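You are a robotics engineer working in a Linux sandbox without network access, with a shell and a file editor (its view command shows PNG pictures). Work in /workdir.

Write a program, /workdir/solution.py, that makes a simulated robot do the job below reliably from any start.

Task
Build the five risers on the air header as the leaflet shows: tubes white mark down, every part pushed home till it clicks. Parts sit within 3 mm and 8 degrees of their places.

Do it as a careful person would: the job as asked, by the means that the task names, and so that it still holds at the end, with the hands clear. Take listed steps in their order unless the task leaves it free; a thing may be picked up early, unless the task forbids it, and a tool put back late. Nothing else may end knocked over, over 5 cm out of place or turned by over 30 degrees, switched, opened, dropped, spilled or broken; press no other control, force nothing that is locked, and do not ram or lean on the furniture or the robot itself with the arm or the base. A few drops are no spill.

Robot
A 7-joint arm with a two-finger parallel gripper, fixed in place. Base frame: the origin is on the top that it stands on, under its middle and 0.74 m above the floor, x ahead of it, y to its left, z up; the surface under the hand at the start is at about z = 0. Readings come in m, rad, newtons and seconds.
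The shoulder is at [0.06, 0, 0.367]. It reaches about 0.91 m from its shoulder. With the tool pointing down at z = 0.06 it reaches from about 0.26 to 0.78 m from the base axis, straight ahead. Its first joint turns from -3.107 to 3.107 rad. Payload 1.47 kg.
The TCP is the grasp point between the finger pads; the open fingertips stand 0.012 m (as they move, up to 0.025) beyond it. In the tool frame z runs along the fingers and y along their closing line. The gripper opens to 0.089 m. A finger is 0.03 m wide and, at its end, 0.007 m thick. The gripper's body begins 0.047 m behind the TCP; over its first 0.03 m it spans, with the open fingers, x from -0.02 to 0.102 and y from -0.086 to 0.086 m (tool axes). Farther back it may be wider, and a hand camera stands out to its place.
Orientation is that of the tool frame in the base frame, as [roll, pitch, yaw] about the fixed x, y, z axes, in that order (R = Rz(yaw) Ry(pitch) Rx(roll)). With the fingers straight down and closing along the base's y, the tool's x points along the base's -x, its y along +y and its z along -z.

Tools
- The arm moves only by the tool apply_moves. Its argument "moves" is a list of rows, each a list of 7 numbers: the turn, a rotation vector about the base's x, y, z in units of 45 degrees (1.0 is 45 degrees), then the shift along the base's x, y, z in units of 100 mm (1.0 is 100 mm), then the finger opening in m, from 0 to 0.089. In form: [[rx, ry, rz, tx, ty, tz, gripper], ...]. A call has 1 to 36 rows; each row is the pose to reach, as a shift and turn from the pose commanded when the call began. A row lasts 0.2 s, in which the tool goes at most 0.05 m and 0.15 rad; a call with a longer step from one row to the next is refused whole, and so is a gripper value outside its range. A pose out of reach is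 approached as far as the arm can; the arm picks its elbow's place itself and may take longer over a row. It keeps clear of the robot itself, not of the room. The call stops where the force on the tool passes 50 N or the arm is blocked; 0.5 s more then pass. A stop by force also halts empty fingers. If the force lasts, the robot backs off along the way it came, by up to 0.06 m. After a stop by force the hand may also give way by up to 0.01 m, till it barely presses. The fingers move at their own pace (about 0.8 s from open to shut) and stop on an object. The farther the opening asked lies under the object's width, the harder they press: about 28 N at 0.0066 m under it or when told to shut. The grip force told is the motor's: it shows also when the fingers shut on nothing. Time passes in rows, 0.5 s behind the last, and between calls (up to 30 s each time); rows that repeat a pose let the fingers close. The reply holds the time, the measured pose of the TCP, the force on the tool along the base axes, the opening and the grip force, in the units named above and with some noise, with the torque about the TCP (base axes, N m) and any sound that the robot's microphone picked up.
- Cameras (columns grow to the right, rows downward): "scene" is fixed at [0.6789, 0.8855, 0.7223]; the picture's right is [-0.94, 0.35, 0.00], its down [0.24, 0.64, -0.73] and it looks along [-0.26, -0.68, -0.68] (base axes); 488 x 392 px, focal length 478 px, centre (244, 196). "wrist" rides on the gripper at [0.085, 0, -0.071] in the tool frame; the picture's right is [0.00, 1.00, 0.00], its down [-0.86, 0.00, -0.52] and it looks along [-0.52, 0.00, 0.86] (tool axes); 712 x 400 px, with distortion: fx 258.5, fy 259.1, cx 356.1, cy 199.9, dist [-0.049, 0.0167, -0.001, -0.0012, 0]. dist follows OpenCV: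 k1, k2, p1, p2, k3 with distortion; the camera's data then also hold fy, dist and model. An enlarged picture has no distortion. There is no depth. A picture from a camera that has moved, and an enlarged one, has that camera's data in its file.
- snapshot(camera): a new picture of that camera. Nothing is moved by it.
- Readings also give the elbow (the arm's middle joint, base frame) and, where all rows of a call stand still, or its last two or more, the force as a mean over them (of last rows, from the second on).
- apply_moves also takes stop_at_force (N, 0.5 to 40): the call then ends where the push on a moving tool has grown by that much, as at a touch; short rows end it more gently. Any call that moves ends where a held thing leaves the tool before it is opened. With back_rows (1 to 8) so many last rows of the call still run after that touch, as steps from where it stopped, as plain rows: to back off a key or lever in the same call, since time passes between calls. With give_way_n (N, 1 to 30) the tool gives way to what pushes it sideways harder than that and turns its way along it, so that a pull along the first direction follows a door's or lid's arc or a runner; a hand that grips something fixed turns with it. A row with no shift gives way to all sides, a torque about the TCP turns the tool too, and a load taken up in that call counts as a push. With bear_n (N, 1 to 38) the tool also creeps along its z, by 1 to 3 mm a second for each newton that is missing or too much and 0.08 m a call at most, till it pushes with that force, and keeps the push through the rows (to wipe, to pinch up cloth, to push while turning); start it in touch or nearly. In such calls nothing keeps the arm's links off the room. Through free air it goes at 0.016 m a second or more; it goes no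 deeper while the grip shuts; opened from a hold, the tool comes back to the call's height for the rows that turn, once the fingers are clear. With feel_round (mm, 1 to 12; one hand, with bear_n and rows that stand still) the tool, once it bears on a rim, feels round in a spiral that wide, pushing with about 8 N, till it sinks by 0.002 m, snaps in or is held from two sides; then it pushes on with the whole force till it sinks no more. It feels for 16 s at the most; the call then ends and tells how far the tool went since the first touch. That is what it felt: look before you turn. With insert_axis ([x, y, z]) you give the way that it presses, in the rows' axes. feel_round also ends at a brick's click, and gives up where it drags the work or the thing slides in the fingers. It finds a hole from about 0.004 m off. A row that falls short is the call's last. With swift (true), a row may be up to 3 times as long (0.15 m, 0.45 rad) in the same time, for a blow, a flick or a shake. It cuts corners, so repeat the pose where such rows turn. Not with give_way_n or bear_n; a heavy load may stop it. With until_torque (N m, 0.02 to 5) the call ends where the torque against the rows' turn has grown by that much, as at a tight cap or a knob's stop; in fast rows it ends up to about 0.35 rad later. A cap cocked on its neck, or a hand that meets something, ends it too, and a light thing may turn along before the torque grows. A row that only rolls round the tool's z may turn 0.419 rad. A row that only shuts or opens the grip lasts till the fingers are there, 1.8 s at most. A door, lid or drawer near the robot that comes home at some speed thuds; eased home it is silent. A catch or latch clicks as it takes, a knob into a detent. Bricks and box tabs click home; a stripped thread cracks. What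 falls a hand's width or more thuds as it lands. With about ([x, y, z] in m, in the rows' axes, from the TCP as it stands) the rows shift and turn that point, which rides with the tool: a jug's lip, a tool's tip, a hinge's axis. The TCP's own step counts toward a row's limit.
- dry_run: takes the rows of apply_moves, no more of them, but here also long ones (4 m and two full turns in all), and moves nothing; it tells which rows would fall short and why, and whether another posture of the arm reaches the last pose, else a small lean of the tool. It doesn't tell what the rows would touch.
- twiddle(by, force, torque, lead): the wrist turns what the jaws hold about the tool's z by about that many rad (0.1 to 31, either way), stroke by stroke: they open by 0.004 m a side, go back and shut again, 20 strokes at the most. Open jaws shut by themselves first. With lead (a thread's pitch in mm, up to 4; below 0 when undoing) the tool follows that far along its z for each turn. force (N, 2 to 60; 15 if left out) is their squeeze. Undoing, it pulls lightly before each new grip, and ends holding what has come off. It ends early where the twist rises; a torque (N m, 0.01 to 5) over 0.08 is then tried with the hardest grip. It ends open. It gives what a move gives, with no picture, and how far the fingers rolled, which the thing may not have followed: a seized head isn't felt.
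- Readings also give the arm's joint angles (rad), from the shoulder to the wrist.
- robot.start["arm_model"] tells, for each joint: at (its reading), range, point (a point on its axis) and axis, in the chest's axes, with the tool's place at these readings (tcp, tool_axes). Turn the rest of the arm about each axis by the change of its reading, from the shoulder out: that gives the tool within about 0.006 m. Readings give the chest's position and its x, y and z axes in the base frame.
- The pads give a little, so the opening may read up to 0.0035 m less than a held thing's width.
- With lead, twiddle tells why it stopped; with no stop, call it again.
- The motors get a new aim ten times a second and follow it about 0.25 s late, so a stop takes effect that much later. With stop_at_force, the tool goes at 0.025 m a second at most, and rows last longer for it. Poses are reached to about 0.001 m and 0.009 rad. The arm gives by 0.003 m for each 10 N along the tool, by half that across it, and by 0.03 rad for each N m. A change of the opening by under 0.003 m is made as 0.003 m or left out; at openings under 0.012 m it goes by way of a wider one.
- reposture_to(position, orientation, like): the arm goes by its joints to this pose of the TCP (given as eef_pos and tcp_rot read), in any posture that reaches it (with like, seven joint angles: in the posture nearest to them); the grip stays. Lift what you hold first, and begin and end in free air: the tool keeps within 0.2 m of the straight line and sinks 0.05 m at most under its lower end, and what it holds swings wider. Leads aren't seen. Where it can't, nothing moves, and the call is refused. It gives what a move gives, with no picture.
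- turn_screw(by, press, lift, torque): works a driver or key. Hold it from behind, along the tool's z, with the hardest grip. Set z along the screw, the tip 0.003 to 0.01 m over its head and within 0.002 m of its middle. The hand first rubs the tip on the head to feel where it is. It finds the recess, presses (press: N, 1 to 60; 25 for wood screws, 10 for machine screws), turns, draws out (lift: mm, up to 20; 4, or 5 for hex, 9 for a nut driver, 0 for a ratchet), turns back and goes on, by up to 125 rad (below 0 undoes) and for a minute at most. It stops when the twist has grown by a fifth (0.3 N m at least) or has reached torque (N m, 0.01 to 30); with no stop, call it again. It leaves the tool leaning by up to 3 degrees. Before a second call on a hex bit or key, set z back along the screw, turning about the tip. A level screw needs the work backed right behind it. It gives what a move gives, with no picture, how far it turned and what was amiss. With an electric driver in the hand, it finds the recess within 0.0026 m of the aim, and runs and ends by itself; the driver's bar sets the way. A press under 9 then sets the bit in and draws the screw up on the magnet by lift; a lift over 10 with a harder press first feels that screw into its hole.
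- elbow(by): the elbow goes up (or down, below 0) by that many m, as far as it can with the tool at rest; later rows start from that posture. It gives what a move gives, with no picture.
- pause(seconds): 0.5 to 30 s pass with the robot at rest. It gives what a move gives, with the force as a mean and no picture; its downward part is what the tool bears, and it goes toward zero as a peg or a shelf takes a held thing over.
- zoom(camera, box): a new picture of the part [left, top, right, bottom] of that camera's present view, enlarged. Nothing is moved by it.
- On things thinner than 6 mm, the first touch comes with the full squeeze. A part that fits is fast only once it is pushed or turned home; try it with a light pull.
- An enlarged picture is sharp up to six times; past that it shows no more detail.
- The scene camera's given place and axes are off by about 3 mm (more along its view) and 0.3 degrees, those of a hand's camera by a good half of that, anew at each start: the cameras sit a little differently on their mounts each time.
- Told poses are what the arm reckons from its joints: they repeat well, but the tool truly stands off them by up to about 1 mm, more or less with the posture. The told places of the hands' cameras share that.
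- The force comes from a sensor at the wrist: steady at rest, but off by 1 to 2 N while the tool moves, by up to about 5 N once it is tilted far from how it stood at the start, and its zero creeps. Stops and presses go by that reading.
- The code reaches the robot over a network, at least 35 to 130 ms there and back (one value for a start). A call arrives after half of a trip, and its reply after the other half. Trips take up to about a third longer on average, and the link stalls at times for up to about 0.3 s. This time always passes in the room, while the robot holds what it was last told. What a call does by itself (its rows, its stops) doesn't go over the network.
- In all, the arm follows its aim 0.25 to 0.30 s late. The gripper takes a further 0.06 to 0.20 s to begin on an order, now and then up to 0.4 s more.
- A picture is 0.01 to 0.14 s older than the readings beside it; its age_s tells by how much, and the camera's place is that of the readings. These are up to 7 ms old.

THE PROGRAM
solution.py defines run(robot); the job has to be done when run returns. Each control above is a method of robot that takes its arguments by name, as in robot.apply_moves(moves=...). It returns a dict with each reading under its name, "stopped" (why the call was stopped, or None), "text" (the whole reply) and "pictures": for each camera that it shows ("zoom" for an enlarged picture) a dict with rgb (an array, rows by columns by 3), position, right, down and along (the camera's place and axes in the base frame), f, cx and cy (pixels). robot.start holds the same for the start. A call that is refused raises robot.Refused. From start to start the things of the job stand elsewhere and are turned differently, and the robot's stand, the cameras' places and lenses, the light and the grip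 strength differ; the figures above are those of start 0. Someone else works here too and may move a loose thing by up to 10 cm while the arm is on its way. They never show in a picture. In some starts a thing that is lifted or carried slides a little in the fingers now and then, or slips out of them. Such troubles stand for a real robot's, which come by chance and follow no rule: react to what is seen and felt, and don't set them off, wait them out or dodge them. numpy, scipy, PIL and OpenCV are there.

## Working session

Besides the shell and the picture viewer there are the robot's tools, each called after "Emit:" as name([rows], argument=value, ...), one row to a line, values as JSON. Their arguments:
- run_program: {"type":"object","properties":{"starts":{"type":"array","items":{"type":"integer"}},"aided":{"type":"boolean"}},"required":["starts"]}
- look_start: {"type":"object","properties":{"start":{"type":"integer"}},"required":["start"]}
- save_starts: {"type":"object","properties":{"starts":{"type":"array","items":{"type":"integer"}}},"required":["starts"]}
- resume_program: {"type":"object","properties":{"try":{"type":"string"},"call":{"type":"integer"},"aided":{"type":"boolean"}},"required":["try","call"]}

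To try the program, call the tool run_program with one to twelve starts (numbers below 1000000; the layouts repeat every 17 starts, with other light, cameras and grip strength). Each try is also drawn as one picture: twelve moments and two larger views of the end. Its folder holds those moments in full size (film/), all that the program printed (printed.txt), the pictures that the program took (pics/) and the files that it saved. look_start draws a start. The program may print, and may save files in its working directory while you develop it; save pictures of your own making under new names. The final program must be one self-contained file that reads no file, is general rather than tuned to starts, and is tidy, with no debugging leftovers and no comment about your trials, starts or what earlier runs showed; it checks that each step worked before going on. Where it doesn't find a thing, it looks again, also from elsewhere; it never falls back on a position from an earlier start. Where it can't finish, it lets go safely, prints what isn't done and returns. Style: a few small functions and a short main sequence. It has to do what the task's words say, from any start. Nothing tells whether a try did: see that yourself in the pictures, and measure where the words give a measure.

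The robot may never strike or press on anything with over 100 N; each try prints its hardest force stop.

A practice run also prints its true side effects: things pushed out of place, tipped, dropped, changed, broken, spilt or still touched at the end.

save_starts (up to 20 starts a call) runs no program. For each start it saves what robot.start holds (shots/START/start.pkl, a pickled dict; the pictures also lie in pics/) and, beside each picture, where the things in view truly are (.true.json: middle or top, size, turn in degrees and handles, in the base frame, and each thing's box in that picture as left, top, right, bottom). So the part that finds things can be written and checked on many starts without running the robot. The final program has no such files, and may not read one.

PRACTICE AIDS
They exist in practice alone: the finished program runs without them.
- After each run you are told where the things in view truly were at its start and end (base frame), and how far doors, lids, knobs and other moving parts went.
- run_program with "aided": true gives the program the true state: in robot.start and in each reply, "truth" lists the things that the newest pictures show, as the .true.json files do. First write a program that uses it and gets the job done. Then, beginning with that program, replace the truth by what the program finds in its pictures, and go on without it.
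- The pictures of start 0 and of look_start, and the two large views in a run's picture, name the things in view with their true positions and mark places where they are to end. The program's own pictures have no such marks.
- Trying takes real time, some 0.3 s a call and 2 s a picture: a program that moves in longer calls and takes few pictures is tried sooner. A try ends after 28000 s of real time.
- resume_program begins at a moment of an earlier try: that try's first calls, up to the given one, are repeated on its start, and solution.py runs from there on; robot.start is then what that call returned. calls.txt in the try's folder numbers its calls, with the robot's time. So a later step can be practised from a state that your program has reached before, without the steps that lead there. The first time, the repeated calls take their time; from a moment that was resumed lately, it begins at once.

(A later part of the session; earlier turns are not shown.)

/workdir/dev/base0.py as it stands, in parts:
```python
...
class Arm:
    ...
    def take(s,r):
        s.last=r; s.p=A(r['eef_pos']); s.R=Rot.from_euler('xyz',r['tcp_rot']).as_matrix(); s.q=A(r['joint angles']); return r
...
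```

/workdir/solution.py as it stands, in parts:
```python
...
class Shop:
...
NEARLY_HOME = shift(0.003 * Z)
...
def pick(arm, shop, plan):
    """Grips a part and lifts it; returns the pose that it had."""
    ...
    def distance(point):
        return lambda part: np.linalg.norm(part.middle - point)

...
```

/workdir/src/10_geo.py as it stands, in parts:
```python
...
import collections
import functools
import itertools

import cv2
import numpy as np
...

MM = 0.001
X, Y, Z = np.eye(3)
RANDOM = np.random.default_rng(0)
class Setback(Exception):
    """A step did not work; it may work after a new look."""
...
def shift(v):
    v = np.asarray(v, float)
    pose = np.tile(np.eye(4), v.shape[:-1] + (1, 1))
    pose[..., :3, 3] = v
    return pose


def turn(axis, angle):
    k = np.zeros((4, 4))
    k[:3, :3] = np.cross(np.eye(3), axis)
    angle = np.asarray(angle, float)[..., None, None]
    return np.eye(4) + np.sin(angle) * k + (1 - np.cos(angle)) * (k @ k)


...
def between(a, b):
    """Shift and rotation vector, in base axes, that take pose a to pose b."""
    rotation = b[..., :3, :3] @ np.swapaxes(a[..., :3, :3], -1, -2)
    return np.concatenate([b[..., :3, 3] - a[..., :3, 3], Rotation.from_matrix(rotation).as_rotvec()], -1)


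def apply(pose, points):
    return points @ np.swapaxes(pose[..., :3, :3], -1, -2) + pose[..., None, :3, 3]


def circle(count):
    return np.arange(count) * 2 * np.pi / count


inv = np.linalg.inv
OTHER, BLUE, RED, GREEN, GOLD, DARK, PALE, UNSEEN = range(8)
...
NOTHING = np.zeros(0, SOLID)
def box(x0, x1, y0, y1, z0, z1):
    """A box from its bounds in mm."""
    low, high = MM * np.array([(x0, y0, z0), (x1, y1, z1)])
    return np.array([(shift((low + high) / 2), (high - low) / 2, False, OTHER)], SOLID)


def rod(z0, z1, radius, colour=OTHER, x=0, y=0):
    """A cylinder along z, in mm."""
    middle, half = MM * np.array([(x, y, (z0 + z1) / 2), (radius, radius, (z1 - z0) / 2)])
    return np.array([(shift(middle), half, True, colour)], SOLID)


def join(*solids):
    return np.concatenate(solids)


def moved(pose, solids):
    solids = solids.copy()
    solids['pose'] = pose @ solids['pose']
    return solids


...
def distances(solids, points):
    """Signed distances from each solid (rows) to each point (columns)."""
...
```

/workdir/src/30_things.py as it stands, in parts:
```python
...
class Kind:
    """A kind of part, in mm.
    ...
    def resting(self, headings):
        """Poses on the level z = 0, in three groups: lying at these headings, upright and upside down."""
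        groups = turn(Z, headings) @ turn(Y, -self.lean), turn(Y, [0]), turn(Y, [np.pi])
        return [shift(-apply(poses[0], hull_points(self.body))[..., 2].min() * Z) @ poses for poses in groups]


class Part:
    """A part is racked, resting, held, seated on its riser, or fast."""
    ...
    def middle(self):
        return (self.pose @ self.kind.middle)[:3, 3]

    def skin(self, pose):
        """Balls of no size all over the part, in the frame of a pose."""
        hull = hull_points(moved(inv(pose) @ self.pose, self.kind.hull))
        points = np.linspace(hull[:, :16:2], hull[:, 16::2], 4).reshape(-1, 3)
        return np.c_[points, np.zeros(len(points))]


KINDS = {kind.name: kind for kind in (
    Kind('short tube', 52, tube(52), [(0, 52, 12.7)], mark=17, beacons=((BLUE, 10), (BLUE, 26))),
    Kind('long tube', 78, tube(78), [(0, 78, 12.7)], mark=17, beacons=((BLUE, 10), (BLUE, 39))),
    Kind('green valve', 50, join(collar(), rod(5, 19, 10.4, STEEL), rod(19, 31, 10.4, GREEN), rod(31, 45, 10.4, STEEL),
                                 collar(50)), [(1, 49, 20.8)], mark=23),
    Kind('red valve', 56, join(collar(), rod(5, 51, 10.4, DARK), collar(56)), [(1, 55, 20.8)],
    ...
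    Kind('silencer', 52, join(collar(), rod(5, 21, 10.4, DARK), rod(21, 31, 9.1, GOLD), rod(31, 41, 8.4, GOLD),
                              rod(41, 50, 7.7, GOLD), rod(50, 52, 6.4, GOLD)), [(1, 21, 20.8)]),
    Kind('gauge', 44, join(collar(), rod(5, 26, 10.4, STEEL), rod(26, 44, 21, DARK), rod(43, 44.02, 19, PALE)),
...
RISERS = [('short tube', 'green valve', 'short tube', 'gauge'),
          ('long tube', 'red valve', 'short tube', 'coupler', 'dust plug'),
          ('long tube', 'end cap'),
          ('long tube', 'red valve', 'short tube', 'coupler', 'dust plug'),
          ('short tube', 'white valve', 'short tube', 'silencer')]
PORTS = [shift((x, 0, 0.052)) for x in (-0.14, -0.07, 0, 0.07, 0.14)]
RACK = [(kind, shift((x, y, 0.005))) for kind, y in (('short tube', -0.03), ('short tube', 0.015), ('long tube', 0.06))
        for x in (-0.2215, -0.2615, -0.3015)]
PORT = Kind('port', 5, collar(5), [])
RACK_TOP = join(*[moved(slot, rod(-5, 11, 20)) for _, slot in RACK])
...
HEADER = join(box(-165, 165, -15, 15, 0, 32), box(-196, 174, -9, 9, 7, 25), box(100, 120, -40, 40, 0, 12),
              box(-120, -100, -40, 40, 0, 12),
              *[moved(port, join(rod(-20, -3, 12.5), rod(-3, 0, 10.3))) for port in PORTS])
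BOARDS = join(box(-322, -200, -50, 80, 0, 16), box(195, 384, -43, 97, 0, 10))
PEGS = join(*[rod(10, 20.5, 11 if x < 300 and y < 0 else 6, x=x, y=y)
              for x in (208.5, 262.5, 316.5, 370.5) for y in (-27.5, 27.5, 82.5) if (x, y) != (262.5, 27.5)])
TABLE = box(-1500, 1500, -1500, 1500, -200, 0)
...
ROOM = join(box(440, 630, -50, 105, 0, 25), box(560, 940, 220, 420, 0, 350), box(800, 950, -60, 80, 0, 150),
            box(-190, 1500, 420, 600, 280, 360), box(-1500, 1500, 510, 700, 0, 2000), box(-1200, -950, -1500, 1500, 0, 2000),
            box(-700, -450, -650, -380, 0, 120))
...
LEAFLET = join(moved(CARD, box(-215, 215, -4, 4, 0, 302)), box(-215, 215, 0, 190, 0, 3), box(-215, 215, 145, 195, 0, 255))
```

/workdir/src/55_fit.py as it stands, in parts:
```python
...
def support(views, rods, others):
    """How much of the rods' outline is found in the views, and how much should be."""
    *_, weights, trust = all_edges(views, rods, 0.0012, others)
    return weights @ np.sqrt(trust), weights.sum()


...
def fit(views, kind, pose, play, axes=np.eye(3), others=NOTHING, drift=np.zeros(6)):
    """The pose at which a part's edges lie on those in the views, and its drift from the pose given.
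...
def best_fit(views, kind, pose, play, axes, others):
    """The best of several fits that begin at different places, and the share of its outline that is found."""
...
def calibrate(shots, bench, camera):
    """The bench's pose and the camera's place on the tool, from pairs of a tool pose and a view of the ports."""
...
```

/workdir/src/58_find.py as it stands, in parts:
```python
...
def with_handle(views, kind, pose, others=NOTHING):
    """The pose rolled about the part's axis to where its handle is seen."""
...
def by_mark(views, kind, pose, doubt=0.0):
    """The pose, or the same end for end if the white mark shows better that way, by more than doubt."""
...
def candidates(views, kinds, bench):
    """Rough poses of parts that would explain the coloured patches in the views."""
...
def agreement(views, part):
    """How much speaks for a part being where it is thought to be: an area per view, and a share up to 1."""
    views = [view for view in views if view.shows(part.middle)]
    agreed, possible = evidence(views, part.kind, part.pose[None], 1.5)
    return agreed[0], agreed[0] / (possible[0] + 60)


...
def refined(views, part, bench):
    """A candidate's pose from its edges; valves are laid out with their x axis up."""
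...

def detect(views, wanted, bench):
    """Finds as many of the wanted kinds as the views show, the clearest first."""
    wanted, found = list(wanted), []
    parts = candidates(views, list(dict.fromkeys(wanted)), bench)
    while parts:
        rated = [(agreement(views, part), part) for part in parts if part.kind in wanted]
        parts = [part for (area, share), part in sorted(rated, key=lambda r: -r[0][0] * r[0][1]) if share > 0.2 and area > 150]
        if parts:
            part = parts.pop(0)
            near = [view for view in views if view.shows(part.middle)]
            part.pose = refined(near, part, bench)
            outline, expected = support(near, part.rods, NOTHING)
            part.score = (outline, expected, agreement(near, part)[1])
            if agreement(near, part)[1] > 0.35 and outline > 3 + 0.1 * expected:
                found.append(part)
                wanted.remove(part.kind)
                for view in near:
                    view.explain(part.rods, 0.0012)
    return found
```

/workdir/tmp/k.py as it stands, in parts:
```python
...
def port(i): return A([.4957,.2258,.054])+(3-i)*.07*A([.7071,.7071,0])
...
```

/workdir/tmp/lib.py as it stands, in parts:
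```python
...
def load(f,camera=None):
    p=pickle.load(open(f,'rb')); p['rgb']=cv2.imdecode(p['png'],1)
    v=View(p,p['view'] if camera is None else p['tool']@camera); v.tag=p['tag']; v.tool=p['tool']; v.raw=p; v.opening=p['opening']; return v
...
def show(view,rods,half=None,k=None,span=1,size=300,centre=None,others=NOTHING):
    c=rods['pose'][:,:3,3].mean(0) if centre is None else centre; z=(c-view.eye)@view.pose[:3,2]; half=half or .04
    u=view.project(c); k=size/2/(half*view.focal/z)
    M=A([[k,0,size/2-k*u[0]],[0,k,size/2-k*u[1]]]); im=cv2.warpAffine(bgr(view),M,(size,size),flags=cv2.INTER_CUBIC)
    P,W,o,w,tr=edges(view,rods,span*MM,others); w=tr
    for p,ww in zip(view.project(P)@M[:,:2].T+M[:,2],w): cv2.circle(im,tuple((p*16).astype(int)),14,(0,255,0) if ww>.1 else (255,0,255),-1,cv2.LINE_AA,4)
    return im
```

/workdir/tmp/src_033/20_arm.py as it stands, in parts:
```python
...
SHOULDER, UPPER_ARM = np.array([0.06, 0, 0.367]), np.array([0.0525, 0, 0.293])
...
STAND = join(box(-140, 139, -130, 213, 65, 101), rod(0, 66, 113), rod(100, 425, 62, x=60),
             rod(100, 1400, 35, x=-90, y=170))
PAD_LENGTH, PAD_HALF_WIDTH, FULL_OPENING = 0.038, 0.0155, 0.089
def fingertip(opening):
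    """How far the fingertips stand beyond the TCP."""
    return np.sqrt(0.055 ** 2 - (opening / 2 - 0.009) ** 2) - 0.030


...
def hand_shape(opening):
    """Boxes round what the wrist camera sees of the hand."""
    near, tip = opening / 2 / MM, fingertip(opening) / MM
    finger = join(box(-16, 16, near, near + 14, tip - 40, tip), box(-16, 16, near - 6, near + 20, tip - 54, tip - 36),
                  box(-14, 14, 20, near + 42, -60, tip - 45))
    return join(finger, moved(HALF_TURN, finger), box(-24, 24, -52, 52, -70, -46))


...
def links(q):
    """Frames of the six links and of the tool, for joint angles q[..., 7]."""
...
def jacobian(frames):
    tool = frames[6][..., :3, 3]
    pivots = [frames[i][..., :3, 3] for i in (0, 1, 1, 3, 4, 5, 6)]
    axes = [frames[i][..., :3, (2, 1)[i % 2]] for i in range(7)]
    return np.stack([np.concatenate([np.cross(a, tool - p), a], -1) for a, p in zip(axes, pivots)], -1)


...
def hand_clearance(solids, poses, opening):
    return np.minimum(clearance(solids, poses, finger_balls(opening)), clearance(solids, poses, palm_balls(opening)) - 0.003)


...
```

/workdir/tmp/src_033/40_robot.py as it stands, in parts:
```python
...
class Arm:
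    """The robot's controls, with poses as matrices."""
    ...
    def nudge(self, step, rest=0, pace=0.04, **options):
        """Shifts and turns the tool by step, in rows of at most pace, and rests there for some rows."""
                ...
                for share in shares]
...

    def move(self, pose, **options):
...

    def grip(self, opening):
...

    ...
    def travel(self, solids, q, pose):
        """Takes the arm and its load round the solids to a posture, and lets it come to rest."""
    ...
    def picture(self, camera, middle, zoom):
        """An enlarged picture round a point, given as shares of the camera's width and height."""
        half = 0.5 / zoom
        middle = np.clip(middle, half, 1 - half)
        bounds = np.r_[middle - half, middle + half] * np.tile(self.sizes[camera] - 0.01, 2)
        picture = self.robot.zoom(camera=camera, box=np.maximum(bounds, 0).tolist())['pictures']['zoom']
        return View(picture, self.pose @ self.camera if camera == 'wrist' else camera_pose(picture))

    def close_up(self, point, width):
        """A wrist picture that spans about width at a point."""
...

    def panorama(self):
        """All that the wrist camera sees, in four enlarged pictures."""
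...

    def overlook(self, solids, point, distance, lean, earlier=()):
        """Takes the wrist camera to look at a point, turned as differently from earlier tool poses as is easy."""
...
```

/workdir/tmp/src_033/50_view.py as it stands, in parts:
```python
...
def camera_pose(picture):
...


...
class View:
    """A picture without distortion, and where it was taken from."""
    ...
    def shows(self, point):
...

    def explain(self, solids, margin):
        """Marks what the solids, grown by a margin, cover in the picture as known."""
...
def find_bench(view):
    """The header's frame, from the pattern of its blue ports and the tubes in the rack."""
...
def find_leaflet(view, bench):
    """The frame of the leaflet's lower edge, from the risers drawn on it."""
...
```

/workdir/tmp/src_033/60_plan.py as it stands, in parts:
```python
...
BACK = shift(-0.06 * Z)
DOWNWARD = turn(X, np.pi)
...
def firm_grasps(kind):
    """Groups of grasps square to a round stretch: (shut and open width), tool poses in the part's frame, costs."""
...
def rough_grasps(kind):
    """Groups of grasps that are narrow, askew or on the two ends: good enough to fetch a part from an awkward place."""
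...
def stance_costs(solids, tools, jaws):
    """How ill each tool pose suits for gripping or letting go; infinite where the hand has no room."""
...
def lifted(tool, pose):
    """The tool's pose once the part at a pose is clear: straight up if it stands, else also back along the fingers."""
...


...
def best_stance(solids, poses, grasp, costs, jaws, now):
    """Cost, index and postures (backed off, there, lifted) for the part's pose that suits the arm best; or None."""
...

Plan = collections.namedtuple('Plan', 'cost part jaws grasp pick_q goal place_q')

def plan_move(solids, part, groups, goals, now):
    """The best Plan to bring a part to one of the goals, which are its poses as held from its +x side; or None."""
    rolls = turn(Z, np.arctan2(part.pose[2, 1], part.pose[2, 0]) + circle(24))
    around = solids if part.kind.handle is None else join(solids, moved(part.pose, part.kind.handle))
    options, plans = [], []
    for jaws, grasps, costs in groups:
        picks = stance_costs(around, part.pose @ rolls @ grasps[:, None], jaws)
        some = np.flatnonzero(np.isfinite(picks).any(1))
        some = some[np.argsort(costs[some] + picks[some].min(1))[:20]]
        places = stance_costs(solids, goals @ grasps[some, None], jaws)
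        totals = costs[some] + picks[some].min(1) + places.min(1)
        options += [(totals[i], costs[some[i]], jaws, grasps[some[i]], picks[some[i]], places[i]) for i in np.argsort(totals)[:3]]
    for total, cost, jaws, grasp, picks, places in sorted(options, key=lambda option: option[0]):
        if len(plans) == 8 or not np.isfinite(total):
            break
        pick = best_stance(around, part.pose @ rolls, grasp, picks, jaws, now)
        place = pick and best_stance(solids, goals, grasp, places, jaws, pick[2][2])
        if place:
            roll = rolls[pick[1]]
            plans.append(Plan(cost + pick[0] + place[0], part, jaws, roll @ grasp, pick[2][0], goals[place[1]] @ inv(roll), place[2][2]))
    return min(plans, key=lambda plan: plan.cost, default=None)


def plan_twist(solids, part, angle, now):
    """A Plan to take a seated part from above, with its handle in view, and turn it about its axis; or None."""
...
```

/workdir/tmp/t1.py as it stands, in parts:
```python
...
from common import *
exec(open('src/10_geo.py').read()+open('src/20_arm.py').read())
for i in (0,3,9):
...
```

View /workdir/tmp/a.png

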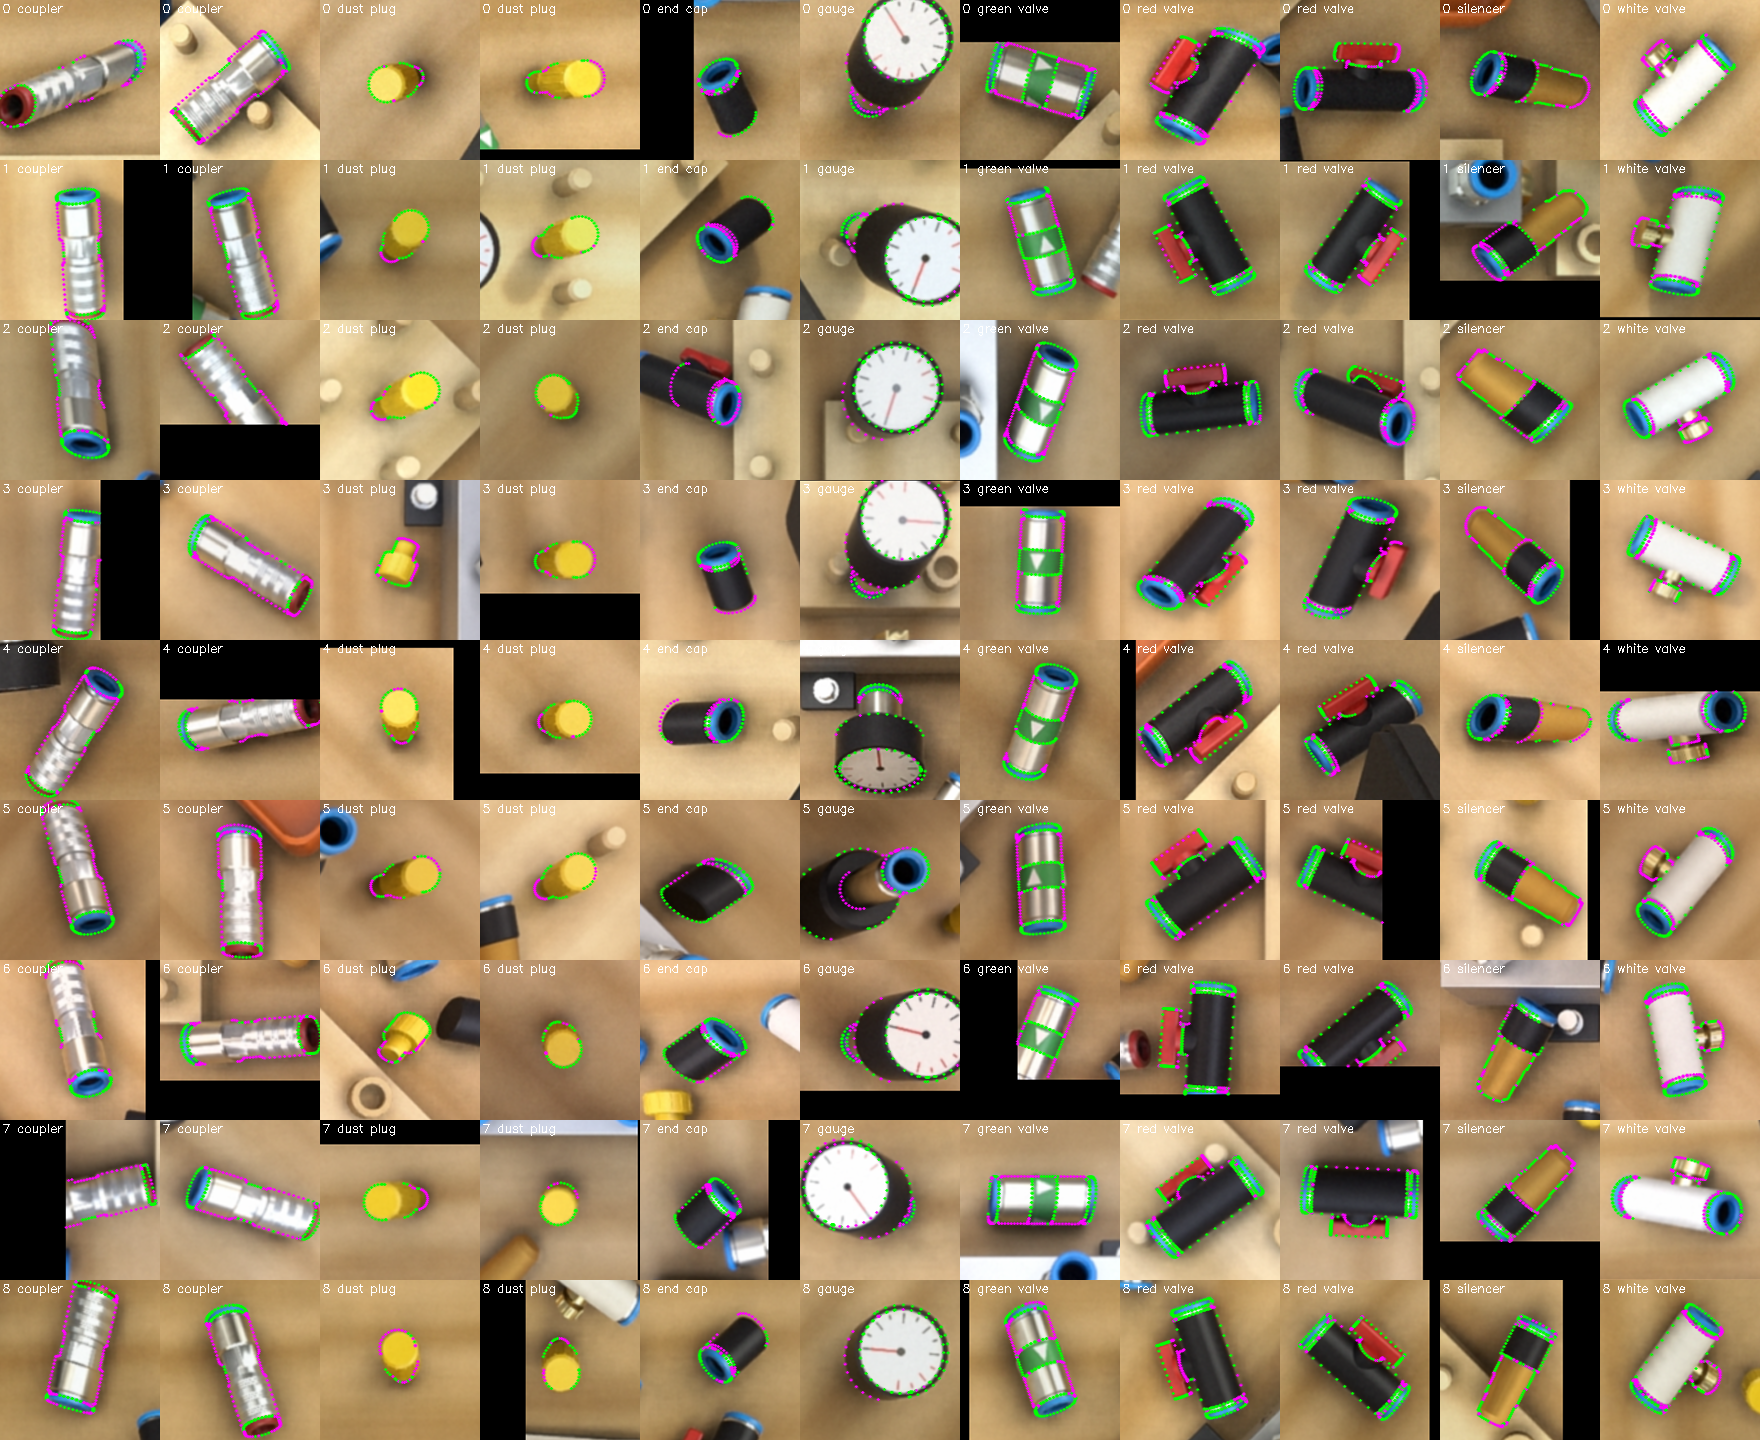

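```bash
cd /workdir; export OMP_NUM_THREADS=1 OPENBLAS_NUM_THREADS=1; python - <<'E'
p='src/30_things.py'; s=open(p).read()
s=s.replace("rod(50, 52, 6.4, GOLD)), [(1, 21, 20.8)]),","rod(50, 52, 6.4, GOLD)), [(1, 21, 20.8)], lean=95),")
open(p,'w').write(s)
p='src/58_find.py'; s=open(p).read()
a=s.index("def detect(")
s=s[:a]+'''def detect(views, wanted, bench):
    """Finds as many of the wanted kinds as the views show: the clearest first, and small ones, which look like bits of others, last."""
    wanted, found = list(wanted), []
    parts = candidates(views, list(dict.fromkeys(wanted)), bench)
    while parts:
        rated = [(*agreement(views, part), part) for part in parts if part.kind in wanted]
        rated.sort(key=lambda rating: (rating[2].kind.length < 0.03, -rating[0] * rating[1]))
        parts = [part for area, share, part in rated if share > 0.2 and area > 150]
        if parts:
            part = parts.pop(0)
            near = [view for view in views if view.shows(part.middle)]
            part.pose = refined(near, part, bench)
            outline, expected = support(near, part.rods, NOTHING)
            part.score = (outline, expected, agreement(near, part)[1])
            if agreement(near, part)[1] > 0.35 and outline > 1.5 + 0.1 * expected:
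                found.append(part)
                wanted.remove(part.kind)
                for view in near:
                    view.explain(part.rods, 0.0012)
    return found


'''
open(p,'w').write(s)

p='src/40_robot.py'; s=open(p).read()
s=s.replace('''        return View(picture, self.pose @ self.camera if camera == 'wrist' else camera_pose(picture))
''','''        view = View(picture, self.pose @ self.camera if camera == 'wrist' else camera_pose(picture))
        view.explain(moved(self.pose, hand_shape(self.reply['opening'])), 0)
        return view
''')
open(p,'w').write(s)

p='src/10_geo.py'; s=open(p).read()
s=s.replace("import itertools\n","import itertools\nimport warnings\n").replace("import functools\n","import contextlib\nimport functools\n")
s=s.replace("MM = 0.001\n","warnings.filterwarnings('ignore', 'Gimbal lock')\nMM = 0.001\n")
open(p,'w').write(s)

p='src/60_plan.py'; s=open(p).read()
s=s.replace("'cost part jaws grasp pick_q goal place_q'","'cost part jaws grasp pick_q place place_q'")
s=s.replace("around = solids if part.kind.handle is None else join(solids, moved(part.pose, part.kind.handle))","around = join(solids, moved(part.pose, part.kind.handle))")
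s=s.replace('''            roll = rolls[pick[1]]
            plans.append(Plan(cost + pick[0] + place[0], part, jaws, roll @ grasp, pick[2][0], goals[place[1]] @ inv(roll), place[2][2]))
''','''            plans.append(Plan(cost + pick[0] + place[0], part, jaws, rolls[pick[1]] @ grasp, pick[2][0],
                              goals[place[1]] @ grasp, place[2][2]))
''')
open(p,'w').write(s)
E
cat > src/65_shop.py <<'E'
# ---------------------------------------------------------------- what is known of the workplace

class Shop:
    """Where the bench and the leaflet are, which parts are loose, and which are fast on each riser's port."""

    def __init__(self, bench, leaflet):
        self.leaflet, self.surveyed, self.astray = moved(inv(bench) @ leaflet, LEAFLET), False, None
        self.anchor(bench)

    def anchor(self, bench):
        self.bench, self.loose = bench, [Part(KINDS[name], bench @ slot, 'racked') for name, slot in RACK]
        self.fast = [[Part(PORT, bench @ port @ shift(-PORT.length * Z), 'fast')] for port in PORTS]

    def parts(self):
        return sum(self.fast, self.loose)

    def solids(self, without=None):
        """All that the robot must keep clear of."""
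        unknown = NOTHING if self.surveyed else box(-330, 480, -250, 280, 0, 60)
        fixed = moved(self.bench, join(HEADER, BOARDS, PEGS, TABLE, ROOM, self.leaflet, unknown))
        return join(STAND, fixed, *[moved(part.pose, part.kind.hull) for part in self.parts() if part is not without])

    def scenery(self):
        """The fixed things that may hide a part, or look like one."""
        return join(STAND, moved(self.bench, join(HEADER, ROOM[1:3], self.leaflet[:1])))

    def unfinished(self):
        return [riser for riser in range(len(RISERS)) if self.to_come(riser)]

    def to_come(self, riser):
        return [KINDS[name] for name in RISERS[riser][len(self.fast[riser]) - 1:]]

    def seat(self, riser):
        """The pose that the riser's next part has when it is home."""
        top = self.fast[riser][-1]
        return top.pose @ shift((top.kind.length - self.to_come(riser)[0].sink) * Z)

    def missing(self):
        """The kinds that are still needed and whose place is not known."""
        needed = collections.Counter(kind for riser in self.unfinished() for kind in self.to_come(riser))
        return list((needed - collections.Counter(part.kind for part in self.loose)).elements())

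    def berths(self):
        """The parts that would stand in the rack's empty slots and on the unfinished risers."""
        parts = [Part(KINDS[name], self.bench @ slot, 'racked') for name, slot in RACK]
        parts += [Part(self.to_come(riser)[0], SEATED @ self.seat(riser), 'seated') for riser in self.unfinished()]
        return [part for part in parts if all(part.distance(other) > 0.015 for other in self.loose)]

    def forget(self, part):
        """The part's place is no longer certain; the next search begins where it was last."""
        self.loose, self.astray = [other for other in self.loose if other is not part], part

    def fasten(self, riser):
        """The riser's next part has clicked."""
        part = Part(self.to_come(riser)[0], self.seat(riser), 'fast')
        self.loose = [other for other in self.loose if other.kind is not part.kind or other.distance(part) > 0.015]
        self.fast[riser].append(part)

    def lay_bys(self, part, height):
        """Poses for a part lying at a height over two free and handy spots of the table."""
        spots = apply(self.bench, np.mgrid[-0.2:0.44:0.02, -0.15:0.2:0.02, 0:1].reshape(3, -1).T)
        solids = self.solids(part)
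        solids = join(solids[solids['pose'][:, 2, 3] > -0.05], moved(self.bench, box(-165, 165, -40, 40, 0, 100)))
        room = np.minimum(distances(solids, spots + 0.01 * Z).min(0), distances(solids, spots + 0.2 * Z).min(0) - 0.08)
        merit = np.minimum(room, 0.08) - 0.3 * np.abs(np.linalg.norm((spots - SHOULDER)[:, :2], axis=1) - 0.5)
        lying = shift(height * Z) @ part.kind.resting(circle(12))[0]
        lying[:, :2, 3] -= (lying @ part.kind.middle)[:, :2, 3]
        best = np.argsort(-merit - 0.01 * RANDOM.random(len(spots)))[:2]
        return (shift(spots[best, None]) @ lying).reshape(-1, 4, 4)


# ---------------------------------------------------------------- looking

WHOLE = np.array([0.5, 0.5]), 1
VANTAGES = [(0, -0.05), (0, 0.12), (0.33, 0.14), (0.33, -0.12), (0.16, 0),
            (-0.25, -0.1), (-0.3, 0.15), (0.15, -0.2), (0.25, 0.3), (0.5, -0.1), (0.5, 0.2), (-0.5, 0)]
# How far a part may be shifted and turned from where it is thought to be: as a rule, and at worst.
PLAY = {'racked': [(0.001, 0.001, 0.0003, 0.005, 0.005, 0.005)],
        'resting': [(0.002, 0.002, 0.0003, 0.01, 0.01, 0.08), (0.004, 0.004, 0.002, 0.06, 0.06, 0.15)],
        'held': [(0.0015, 0.0003, 0.0015, 0.01, 0.04, 0.01), (0.005, 0.0005, 0.005, 0.03, 0.15, 0.03)],
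        'seated': [(0.0008, 0.0008, 0.001, 0.01, 0.01, 0.03)],
        'fast': [(0.001, 0.001, 0.0002, 0.002, 0.002, 0.002)]}


def find_workplace(arm):
    """The bench and the leaflet, roughly; the arm goes elsewhere, high over the table, until they show."""
    for heading in (-0.9, 0, 0.9, None):
        for camera in ('scene', 'wrist'):
            view = arm.picture(camera, *WHOLE)
            bench, bench_score = find_bench(view)
            leaflet, leaflet_score = find_leaflet(view, bench)
            if bench_score > 0.65 and leaflet_score > 0.55:
                return Shop(bench, leaflet)
        if heading is not None:
            spot = apply(turn(Z, heading), np.array([(0.45, 0, 0.3)]))[0]
            arm.overlook(join(STAND, box(-1500, 1500, -1500, 1500, -200, 280)), spot, 0.25, 0)
    raise Setback('the header and the leaflet are not to be seen')


def measure_bench(arm, shop):
    """Measures the header, and the camera's place on the hand, from close views of the ports."""
    arm.overlook(shop.solids(), shop.bench[:3, 3], 0.33, 0)
    bench, score = find_bench(arm.picture('wrist', *WHOLE))
    if score > 0.6 and np.abs(between(shop.bench, bench)).max() < 0.06:
        shop.anchor(bench)
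    ports, shots = [(shop.bench @ port)[:3, 3] for port in PORTS], []
    for _ in range(4):
        arm.overlook(shop.solids(), ports[2], 0.22, 0.4, [tool for tool, _ in shots])
        shots += [(arm.pose, arm.close_up(port, 0.07)) for port in ports]
    bench, camera, weight = calibrate(shots, shop.bench, arm.camera)
    if weight < 100:
        raise Setback('the ports could not be measured')
    arm.camera = camera
    shop.anchor(bench)
    return shop


def in_line(solids, eye, part, reach, margin):
    """The solids near the lines from an eye to a part, drawn out by a factor."""
    aims = apply(part.pose, np.outer((0, 0.5, 1), part.kind.length * Z))
    return solids[distances(solids, np.linspace(eye, eye + reach * (aims - eye), 60).reshape(-1, 3)).min(1) < margin]


def sighting(arm, shop, views, part):
    """The pose, near a part's, at which views from one place show it best, and how well, up to 1."""
    kind, eye, axes = part.kind, views[0].eye, arm.pose[:3, :3] if part is arm.load else np.eye(3)
    others = join(moved(shop.bench, RACK_TOP), *[other.rods for other in shop.parts() + [arm.load] if other not in (part, None)])
    others, scenery = in_line(others, eye, part, 2, kind.radius + 0.008), shop.scenery()
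    for view in views:
        view.explain(in_line(scenery[~scenery['round']], eye, part, 0.85, 0.002), 0)
    best = part.pose, -1
    for play in PLAY[part.state]:
        if best[1] < 0.4:
            found = best_fit(views, kind, part.pose, play, axes, others)
            best = found if found[1] > best[1] + 0.1 else best
    if best[1] < 0.15 or part.state == 'fast':
        return best
    pose = fit(views, kind, with_handle(views, kind, best[0], others), PLAY[part.state][0], axes, others)[0] if len(kind.handle) else best[0]
    return by_mark(views, kind, pose, 0.04), best[1]


def inspect(arm, shop, part):
    """A part's pose from a close look; None if it is not where it is thought to be."""
    pose, share = sighting(arm, shop, [arm.close_up(part.middle, part.kind.length + 0.04)], part)
    return pose if share > 0.15 else None


def check_on(arm, shop, part):
    """Corrects a loose part's pose from a close look."""
    pose = inspect(arm, shop, part)
    if pose is None:
        shop.forget(part)
        raise Setback(f'the {part.kind.name} is not where it was thought to be')
    part.pose = pose


def look_over(arm, shop, spot):
    """Views of the table round a spot, with all that is known blanked out; parts that are gone are forgotten."""
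    try:
        arm.overlook(shop.solids(), spot, 0.33, 0)
    except Setback:
        return []
    views = arm.panorama()
    for part in shop.loose + shop.berths():
        near, known = [view for view in views if view.shows(part.middle)], part in shop.loose
        if near and (known or part.kind in shop.missing()):
            pose, share = sighting(arm, shop, near, part)
            if known and share < 0.08:
                shop.loose.remove(part)
            elif not known and share > 0.35:
                shop.loose.append(Part(part.kind, pose, part.state))
    for view in views:
        view.explain(join(shop.scenery(), *[part.rods for part in shop.parts()]), 0.0025)
    return views


def search(arm, shop):
    """Looks from one place after another until every part that is needed has been found."""
    spots, views, astray = apply(shop.bench, np.c_[VANTAGES, np.zeros(len(VANTAGES))]), [], shop.astray
    if astray:
        last = astray.middle * (1, 1, 0)
        spots = [last, *sorted(spots, key=lambda spot: np.linalg.norm(spot - last))]
    arm.grip(FULL_OPENING)
    for count, spot in enumerate(spots):
        views += look_over(arm, shop, spot)
        if shop.surveyed or count >= 4:
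            found = detect(views, shop.missing(), shop.bench)
            for part in found:
                if astray and len(part.kind.handle) and part.distance(astray) < 0.03 and part.pose[:3, 2] @ astray.pose[:3, 2] < 0:
                    part.pose = part.pose @ part.kind.end_for_end
            shop.loose, shop.surveyed, shop.astray = shop.loose + found, True, None
            if not shop.missing():
                return


E
python - <<'E'
p='/workdir/src/30_things.py'; s=open(p).read()
s=s.replace('''    def skin(self, pose):''','''    def distance(self, other):
        return np.linalg.norm(self.middle - other.middle)

    def skin(self, pose):''')
s=s.replace("PORT = Kind(","SEATED, NEARLY_HOME = shift(0.0015 * Z), shift(0.003 * Z)\nPORT = Kind(")
open(p,'w').write(s)
E
cat > src/70_job.py <<'E'
# ---------------------------------------------------------------- handling a part

JOINT_STIFFNESS = np.array([610, 610, 900, 900, 900, 550, 550])


def heading_error(pose, goal):
    """The turn about its axis that gives a part the goal's heading."""
    return np.arctan2(pose[:3, 1] @ goal[:3, 0], pose[:3, 0] @ goal[:3, 0])


def feel_to(arm, pose, force, pace=0.005):
    """Moves to a pose unless something is in the way; returns how far short the tool stays."""
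    arm.move(pose, stop_at_force=force, pace=pace)
    return np.linalg.norm(between(arm.pose, pose)[:3])


def stand_off(arm, shop, plan):
    """Brings the open hand before a part and looks at it; returns the tool's pose for gripping it."""
    part, before = plan.part, plan.part.pose
    arm.grip(plan.jaws[1])
    arm.travel(shop.solids(), plan.pick_q, before @ plan.grasp @ BACK)
    check_on(arm, shop, part)
    return part.pose @ turn(Z, heading_error(part.pose, before)) @ plan.grasp


def let_go(arm, shop, plan, state):
    """Opens the hand, backs off, and checks that the part stays."""
    part, arm.load = plan.part, None
    shop.forget(part)
    arm.grip(plan.jaws[1])
    feel_to(arm, arm.pose @ BACK, 10)
    shop.loose, shop.astray, part.state = shop.loose + [part], None, state
    check_on(arm, shop, part)


def take_hold(arm, shop, plan, tool):
    """Goes in from the stand-off and grips the part."""
    part, (shut, wide), correction = plan.part, plan.jaws, np.abs(between(arm.pose, tool @ BACK))
    around = join(shop.solids(part), moved(part.pose, part.kind.handle))
    if (correction > np.repeat((0.012, 0.25), 3)).any() or hand_clearance(around, tool, wide) < 0:
        raise Setback(f'the {part.kind.name} has to be taken another way')
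    if (correction > np.repeat((0.002, 0.03), 3)).any():
        feel_to(arm, tool @ BACK, 5)
    if feel_to(arm, tool, 5) > 0.0025 or not shut - 0.005 < arm.grip(0) < wide - 0.002:
        let_go(arm, shop, plan, part.state)
        raise Setback(f'the {part.kind.name} could not be gripped')
    shop.forget(part)
    centred = shift(tool[:3, 1] * (tool[:3, 1] @ between(tool, arm.pose)[:3]))
    arm.load, part.pose, part.state = part, centred @ part.pose, 'held'


def carry(arm, shop, tool, q):
    """Takes the held part to just above where it is with the tool at a pose."""
    arm.travel(shop.solids(), q, lifted(tool, tool @ inv(arm.pose) @ arm.load.pose))


def lay_down(arm, shop, plan, tool, q, state):
    carry(arm, shop, tool, q)
    feel_to(arm, tool, 4, pace=0.003)
    let_go(arm, shop, plan, state)


@contextlib.contextmanager
def holding(arm, shop, plan):
    """Picks a part up; it goes back where it was unless it is left elsewhere."""
    state, tool = plan.part.state, stand_off(arm, shop, plan)
    take_hold(arm, shop, plan, tool)
    if feel_to(arm, lifted(tool, plan.part.pose), 15) > 0.005:
        let_go(arm, shop, plan, state)
        raise Setback(f'the {plan.part.kind.name} does not come free')
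    q = arm.q
    try:
        yield
    finally:
        if arm.load:
            lay_down(arm, shop, plan, tool, q, state)


def aim(arm, shop, riser):
    """Looks at the held part and at the riser; returns the tool's pose that puts the part nearly home."""
    part, top = arm.load, shop.fast[riser][-1]
    held, below = inspect(arm, shop, part), inspect(arm, shop, top)
    part.pose = part.pose if held is None else held
    aside = np.zeros(3) if below is None else between(top.pose, below)[:3] * (1, 1, 0)
    seat = shift(aside) @ NEARLY_HOME @ shop.seat(riser)
    tool = seat @ turn(Z, -heading_error(part.pose, seat)) @ inv(part.pose) @ arm.pose
    if part.pose[2, 2] < 0.8 or hand_clearance(shop.solids(), shift(0.003 * Z) @ tool, arm.reply['opening']) < 0:
        raise Setback(f'the {part.kind.name} sits badly in the fingers')
    return tool


def insert(arm, shop, riser):
    """Slides the held part nearly home."""
    part = arm.load
    for _ in range(3):
        tool = aim(arm, shop, riser)
        feel_to(arm, shift((part.kind.sink + 0.002) * Z) @ tool, 5)
        if feel_to(arm, tool, 4, pace=0.002) > 0.003:
            arm.nudge(np.zeros(6), rest=1, bear_n=10, feel_round=4, insert_axis=[0, 0, -1])
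        left = between(arm.pose, tool)[:3]
        if np.linalg.norm(left[:2]) < 0.005 and left[2] > -0.003:
            seat = shop.seat(riser)
            part.pose = SEATED @ seat @ turn(Z, -heading_error(part.pose, seat))
            return
        feel_to(arm, shift(0.03 * Z) @ arm.pose, 15)
        feel_to(arm, lifted(tool, part.pose), 10)
    raise Setback(f'the {part.kind.name} does not go in')


def face_front(arm, shop, part, seat):
    """Turns a seated valve until its handle faces the front."""
    for _ in range(3):
        plan = plan_twist(shop.solids(part), part, heading_error(part.pose, seat), arm.q)
        if plan is None:
            break
        tool = stand_off(arm, shop, plan)
        if abs(heading_error(part.pose, seat)) > 0.04:
            take_hold(arm, shop, plan, tool)
            arm.nudge(np.r_[0, 0, 0, heading_error(part.pose, seat) * Z], until_torque=0.6)
            let_go(arm, shop, plan, 'seated')
        if abs(heading_error(part.pose, seat)) < 0.06:
            return
    raise Setback(f'the {part.kind.name} could not be turned to the front')


def bear_down(arm):
    """From above a part, touches it and presses straight down, harder and harder, until a click is heard."""
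    idle, start, clicks = arm.force(), arm.pose, arm.clicks
    feel_to(arm, shift(-0.056 * Z) @ start, 3, pace=0.002)
    touched, touch, total = arm.reply['stopped'], arm.pose, np.zeros(6)
    for push in (13, 21, 28, 34, 39, 43, 44, 44) if touched else ():
        j, force = jacobian(links(arm.q)), np.array(arm.reply.get('mean force', arm.reply['contact_force'])) - idle
        slip = between(arm.pose, touch)
        if arm.clicks > clicks or force[2] > 41 or np.linalg.norm(slip[:3]) > 0.008:
            break
        step = (j / JOINT_STIFFNESS @ j.T)[:, :3] @ (force - push * Z) + 0.5 * slip * (1, 1, 0, 1, 1, 1)
        total += step
        if arm.nudge(step, rest=2, pace=0.003)['stopped']:
            break
    if total.any() and not arm.reply['stopped']:
        arm.nudge(-total, pace=0.005)
    arm.move(start)
    return touched


def press(arm, shop, part, seat):
    """Presses a seated part home with the shut fingertips."""
    solids, poses, clicks = shop.solids(part), seat @ turn(Z, circle(24)), arm.clicks
    on_top = shift((part.kind.length + fingertip(0)) * Z) @ DOWNWARD
    costs = stance_costs(solids, poses @ on_top, (0, 0)) + 0.3 * np.linalg.norm(between(arm.pose, poses @ on_top)[:, 3:], axis=1)
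    stance = best_stance(solids, poses, on_top, costs, (0, 0), arm.q)
    if stance is None:
        raise Setback(f'the {part.kind.name} cannot be reached from above')
    arm.grip(0)
    arm.travel(shop.solids(), stance[2][2], lifted(poses[stance[1]] @ on_top, seat))
    if not bear_down(arm):
        shop.forget(part)
        raise Setback(f'the {part.kind.name} is not on its riser')
    if arm.clicks == clicks:
        if part.kind.mark or len(part.kind.handle):
            part.pose = part.pose @ part.kind.end_for_end
        raise Setback(f'the {part.kind.name} does not click this way round')


# ---------------------------------------------------------------- the job

def move_aside(arm, shop, parts):
    """Lays the first of the parts that can be fetched on a free spot, where it is easy to take."""
    for part, height in itertools.product(parts, (0.0015, 0.009, 0.017)):
        grasps = firm_grasps(part.kind) + rough_grasps(part.kind)
        plan = plan_move(shop.solids(part), part, grasps, shop.lay_bys(part, height), arm.q)
        if plan:
            with holding(arm, shop, plan):
                return lay_down(arm, shop, plan, plan.place, plan.place_q, 'resting')
    raise Setback(f'the {parts[0].kind.name} cannot be reached')


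def shut_in(arm, shop):
    """The loose parts that could not be fetched from beside the finished risers."""
    risers = moved(shop.bench, join(*[moved(port, rod(0, 140, 22)) for port in PORTS]))
    return [part for part in shop.loose if part.pose[2, 2] < 0.9 and distances(risers, part.middle[None] + 0.06 * Z).min() < 0.07
            and not plan_move(join(shop.solids(part), risers), part, firm_grasps(part.kind), shop.lay_bys(part, 0.0015), arm.q)]


def fetch(arm, shop, riser):
    """Seats the riser's next part and returns it; or only brings one within easy reach, and returns None."""
    home = Part(shop.to_come(riser)[0], shop.seat(riser))
    parts = sorted((part for part in shop.loose if part.kind is home.kind), key=home.distance)
    if not parts:
        raise Setback(f'no {home.kind.name} is to be seen')
    if home.distance(parts[0]) < 0.015:
        parts = parts[:1]
        if parts[0].pose[2, 2] > 0.9:
            return parts[0]
    for part in parts:
        plan = plan_move(shop.solids(part), part, firm_grasps(part.kind), NEARLY_HOME @ home.pose @ turn(Z, circle(24)), arm.q)
        if plan:
            with holding(arm, shop, plan):
                carry(arm, shop, plan.place, plan.place_q)
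                insert(arm, shop, riser)
                let_go(arm, shop, plan, 'seated')
            return part
    neighbours = [other for other in shop.loose if other not in parts and other.distance(parts[0]) < 0.07]
    return move_aside(arm, shop, parts + neighbours)


def add_part(arm, shop, riser):
    """Makes the next part of a riser fast, or takes a step towards that."""
    clicks, seat = arm.clicks, shop.seat(riser)
    try:
        part = fetch(arm, shop, riser)
        if part and arm.clicks == clicks and len(part.kind.handle):
            face_front(arm, shop, part, seat)
        if part and arm.clicks == clicks:
            press(arm, shop, part, seat)
    finally:
        if arm.clicks > clicks:
            shop.fasten(riser)


def set_down(arm):
    """Lowers whatever is in the hand until it touches, and lets it go."""
    arm.load = None
    for _ in range(4):
        if feel_to(arm, shift(-0.15 * Z) @ arm.pose, 4) > 0.005:
            break
    arm.grip(arm.reply['opening'] + 0.010)
    feel_to(arm, arm.pose @ BACK, 10)


def attempt(step, arm, *arguments):
    """Runs a step and returns its result; after a setback, says so, frees the hand and returns None."""
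    try:
        return step(arm, *arguments)
    except (Setback, arm.robot.Refused) as setback:
        print('setback:', setback)
    if arm.load:
        attempt(set_down, arm)


def survey(arm):
    """Finds the bench and the parts, and makes room along the header."""
    shop = measure_bench(arm, find_workplace(arm))
    search(arm, shop)
    for _ in range(6):
        parts = shut_in(arm, shop)
        if not parts:
            break
        attempt(move_aside, arm, shop, parts)
        if shop.astray:
            attempt(search, arm, shop)
    return shop


def build(arm, shop):
    """Works upward, always on the riser whose next part ends lowest, so that the hand has room."""
    tries = collections.Counter()

    def turn_of(riser):
        return shop.seat(riser)[2, 3] + shop.to_come(riser)[0].length + 0.05 * max(0, tries[riser, len(shop.fast[riser])] - 4)

    while waiting := [riser for riser in shop.unfinished() if tries[riser, len(shop.fast[riser])] < 12]:
        riser = min(waiting, key=turn_of)
        kind = shop.to_come(riser)[0]
        if shop.missing() and (shop.astray or all(part.kind is not kind for part in shop.loose)):
            attempt(search, arm, shop)
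        tries[riser, len(shop.fast[riser])] += 1 if any(part.kind is kind for part in shop.loose) else 5
        attempt(add_part, arm, shop, riser)


def stand_clear(arm, shop):
    arm.overlook(shop.solids(), shop.bench[:3, 3] + 0.2 * Z, 0.22, 0)


def run(robot):
    arm = Arm(robot)
    shop = attempt(survey, arm) or attempt(survey, arm)
    if shop is None:
        print('not done: nothing was built')
        return
    build(arm, shop)
    attempt(stand_clear, arm, shop)
    for riser in shop.unfinished():
        print(f'not done on port {riser + 1}:', ', '.join(kind.name for kind in shop.to_come(riser)))
E
python -m pyflakes <(cat src/*.py) 2>&1 | head
```

```text
python3.13: No module named pyflakes
```

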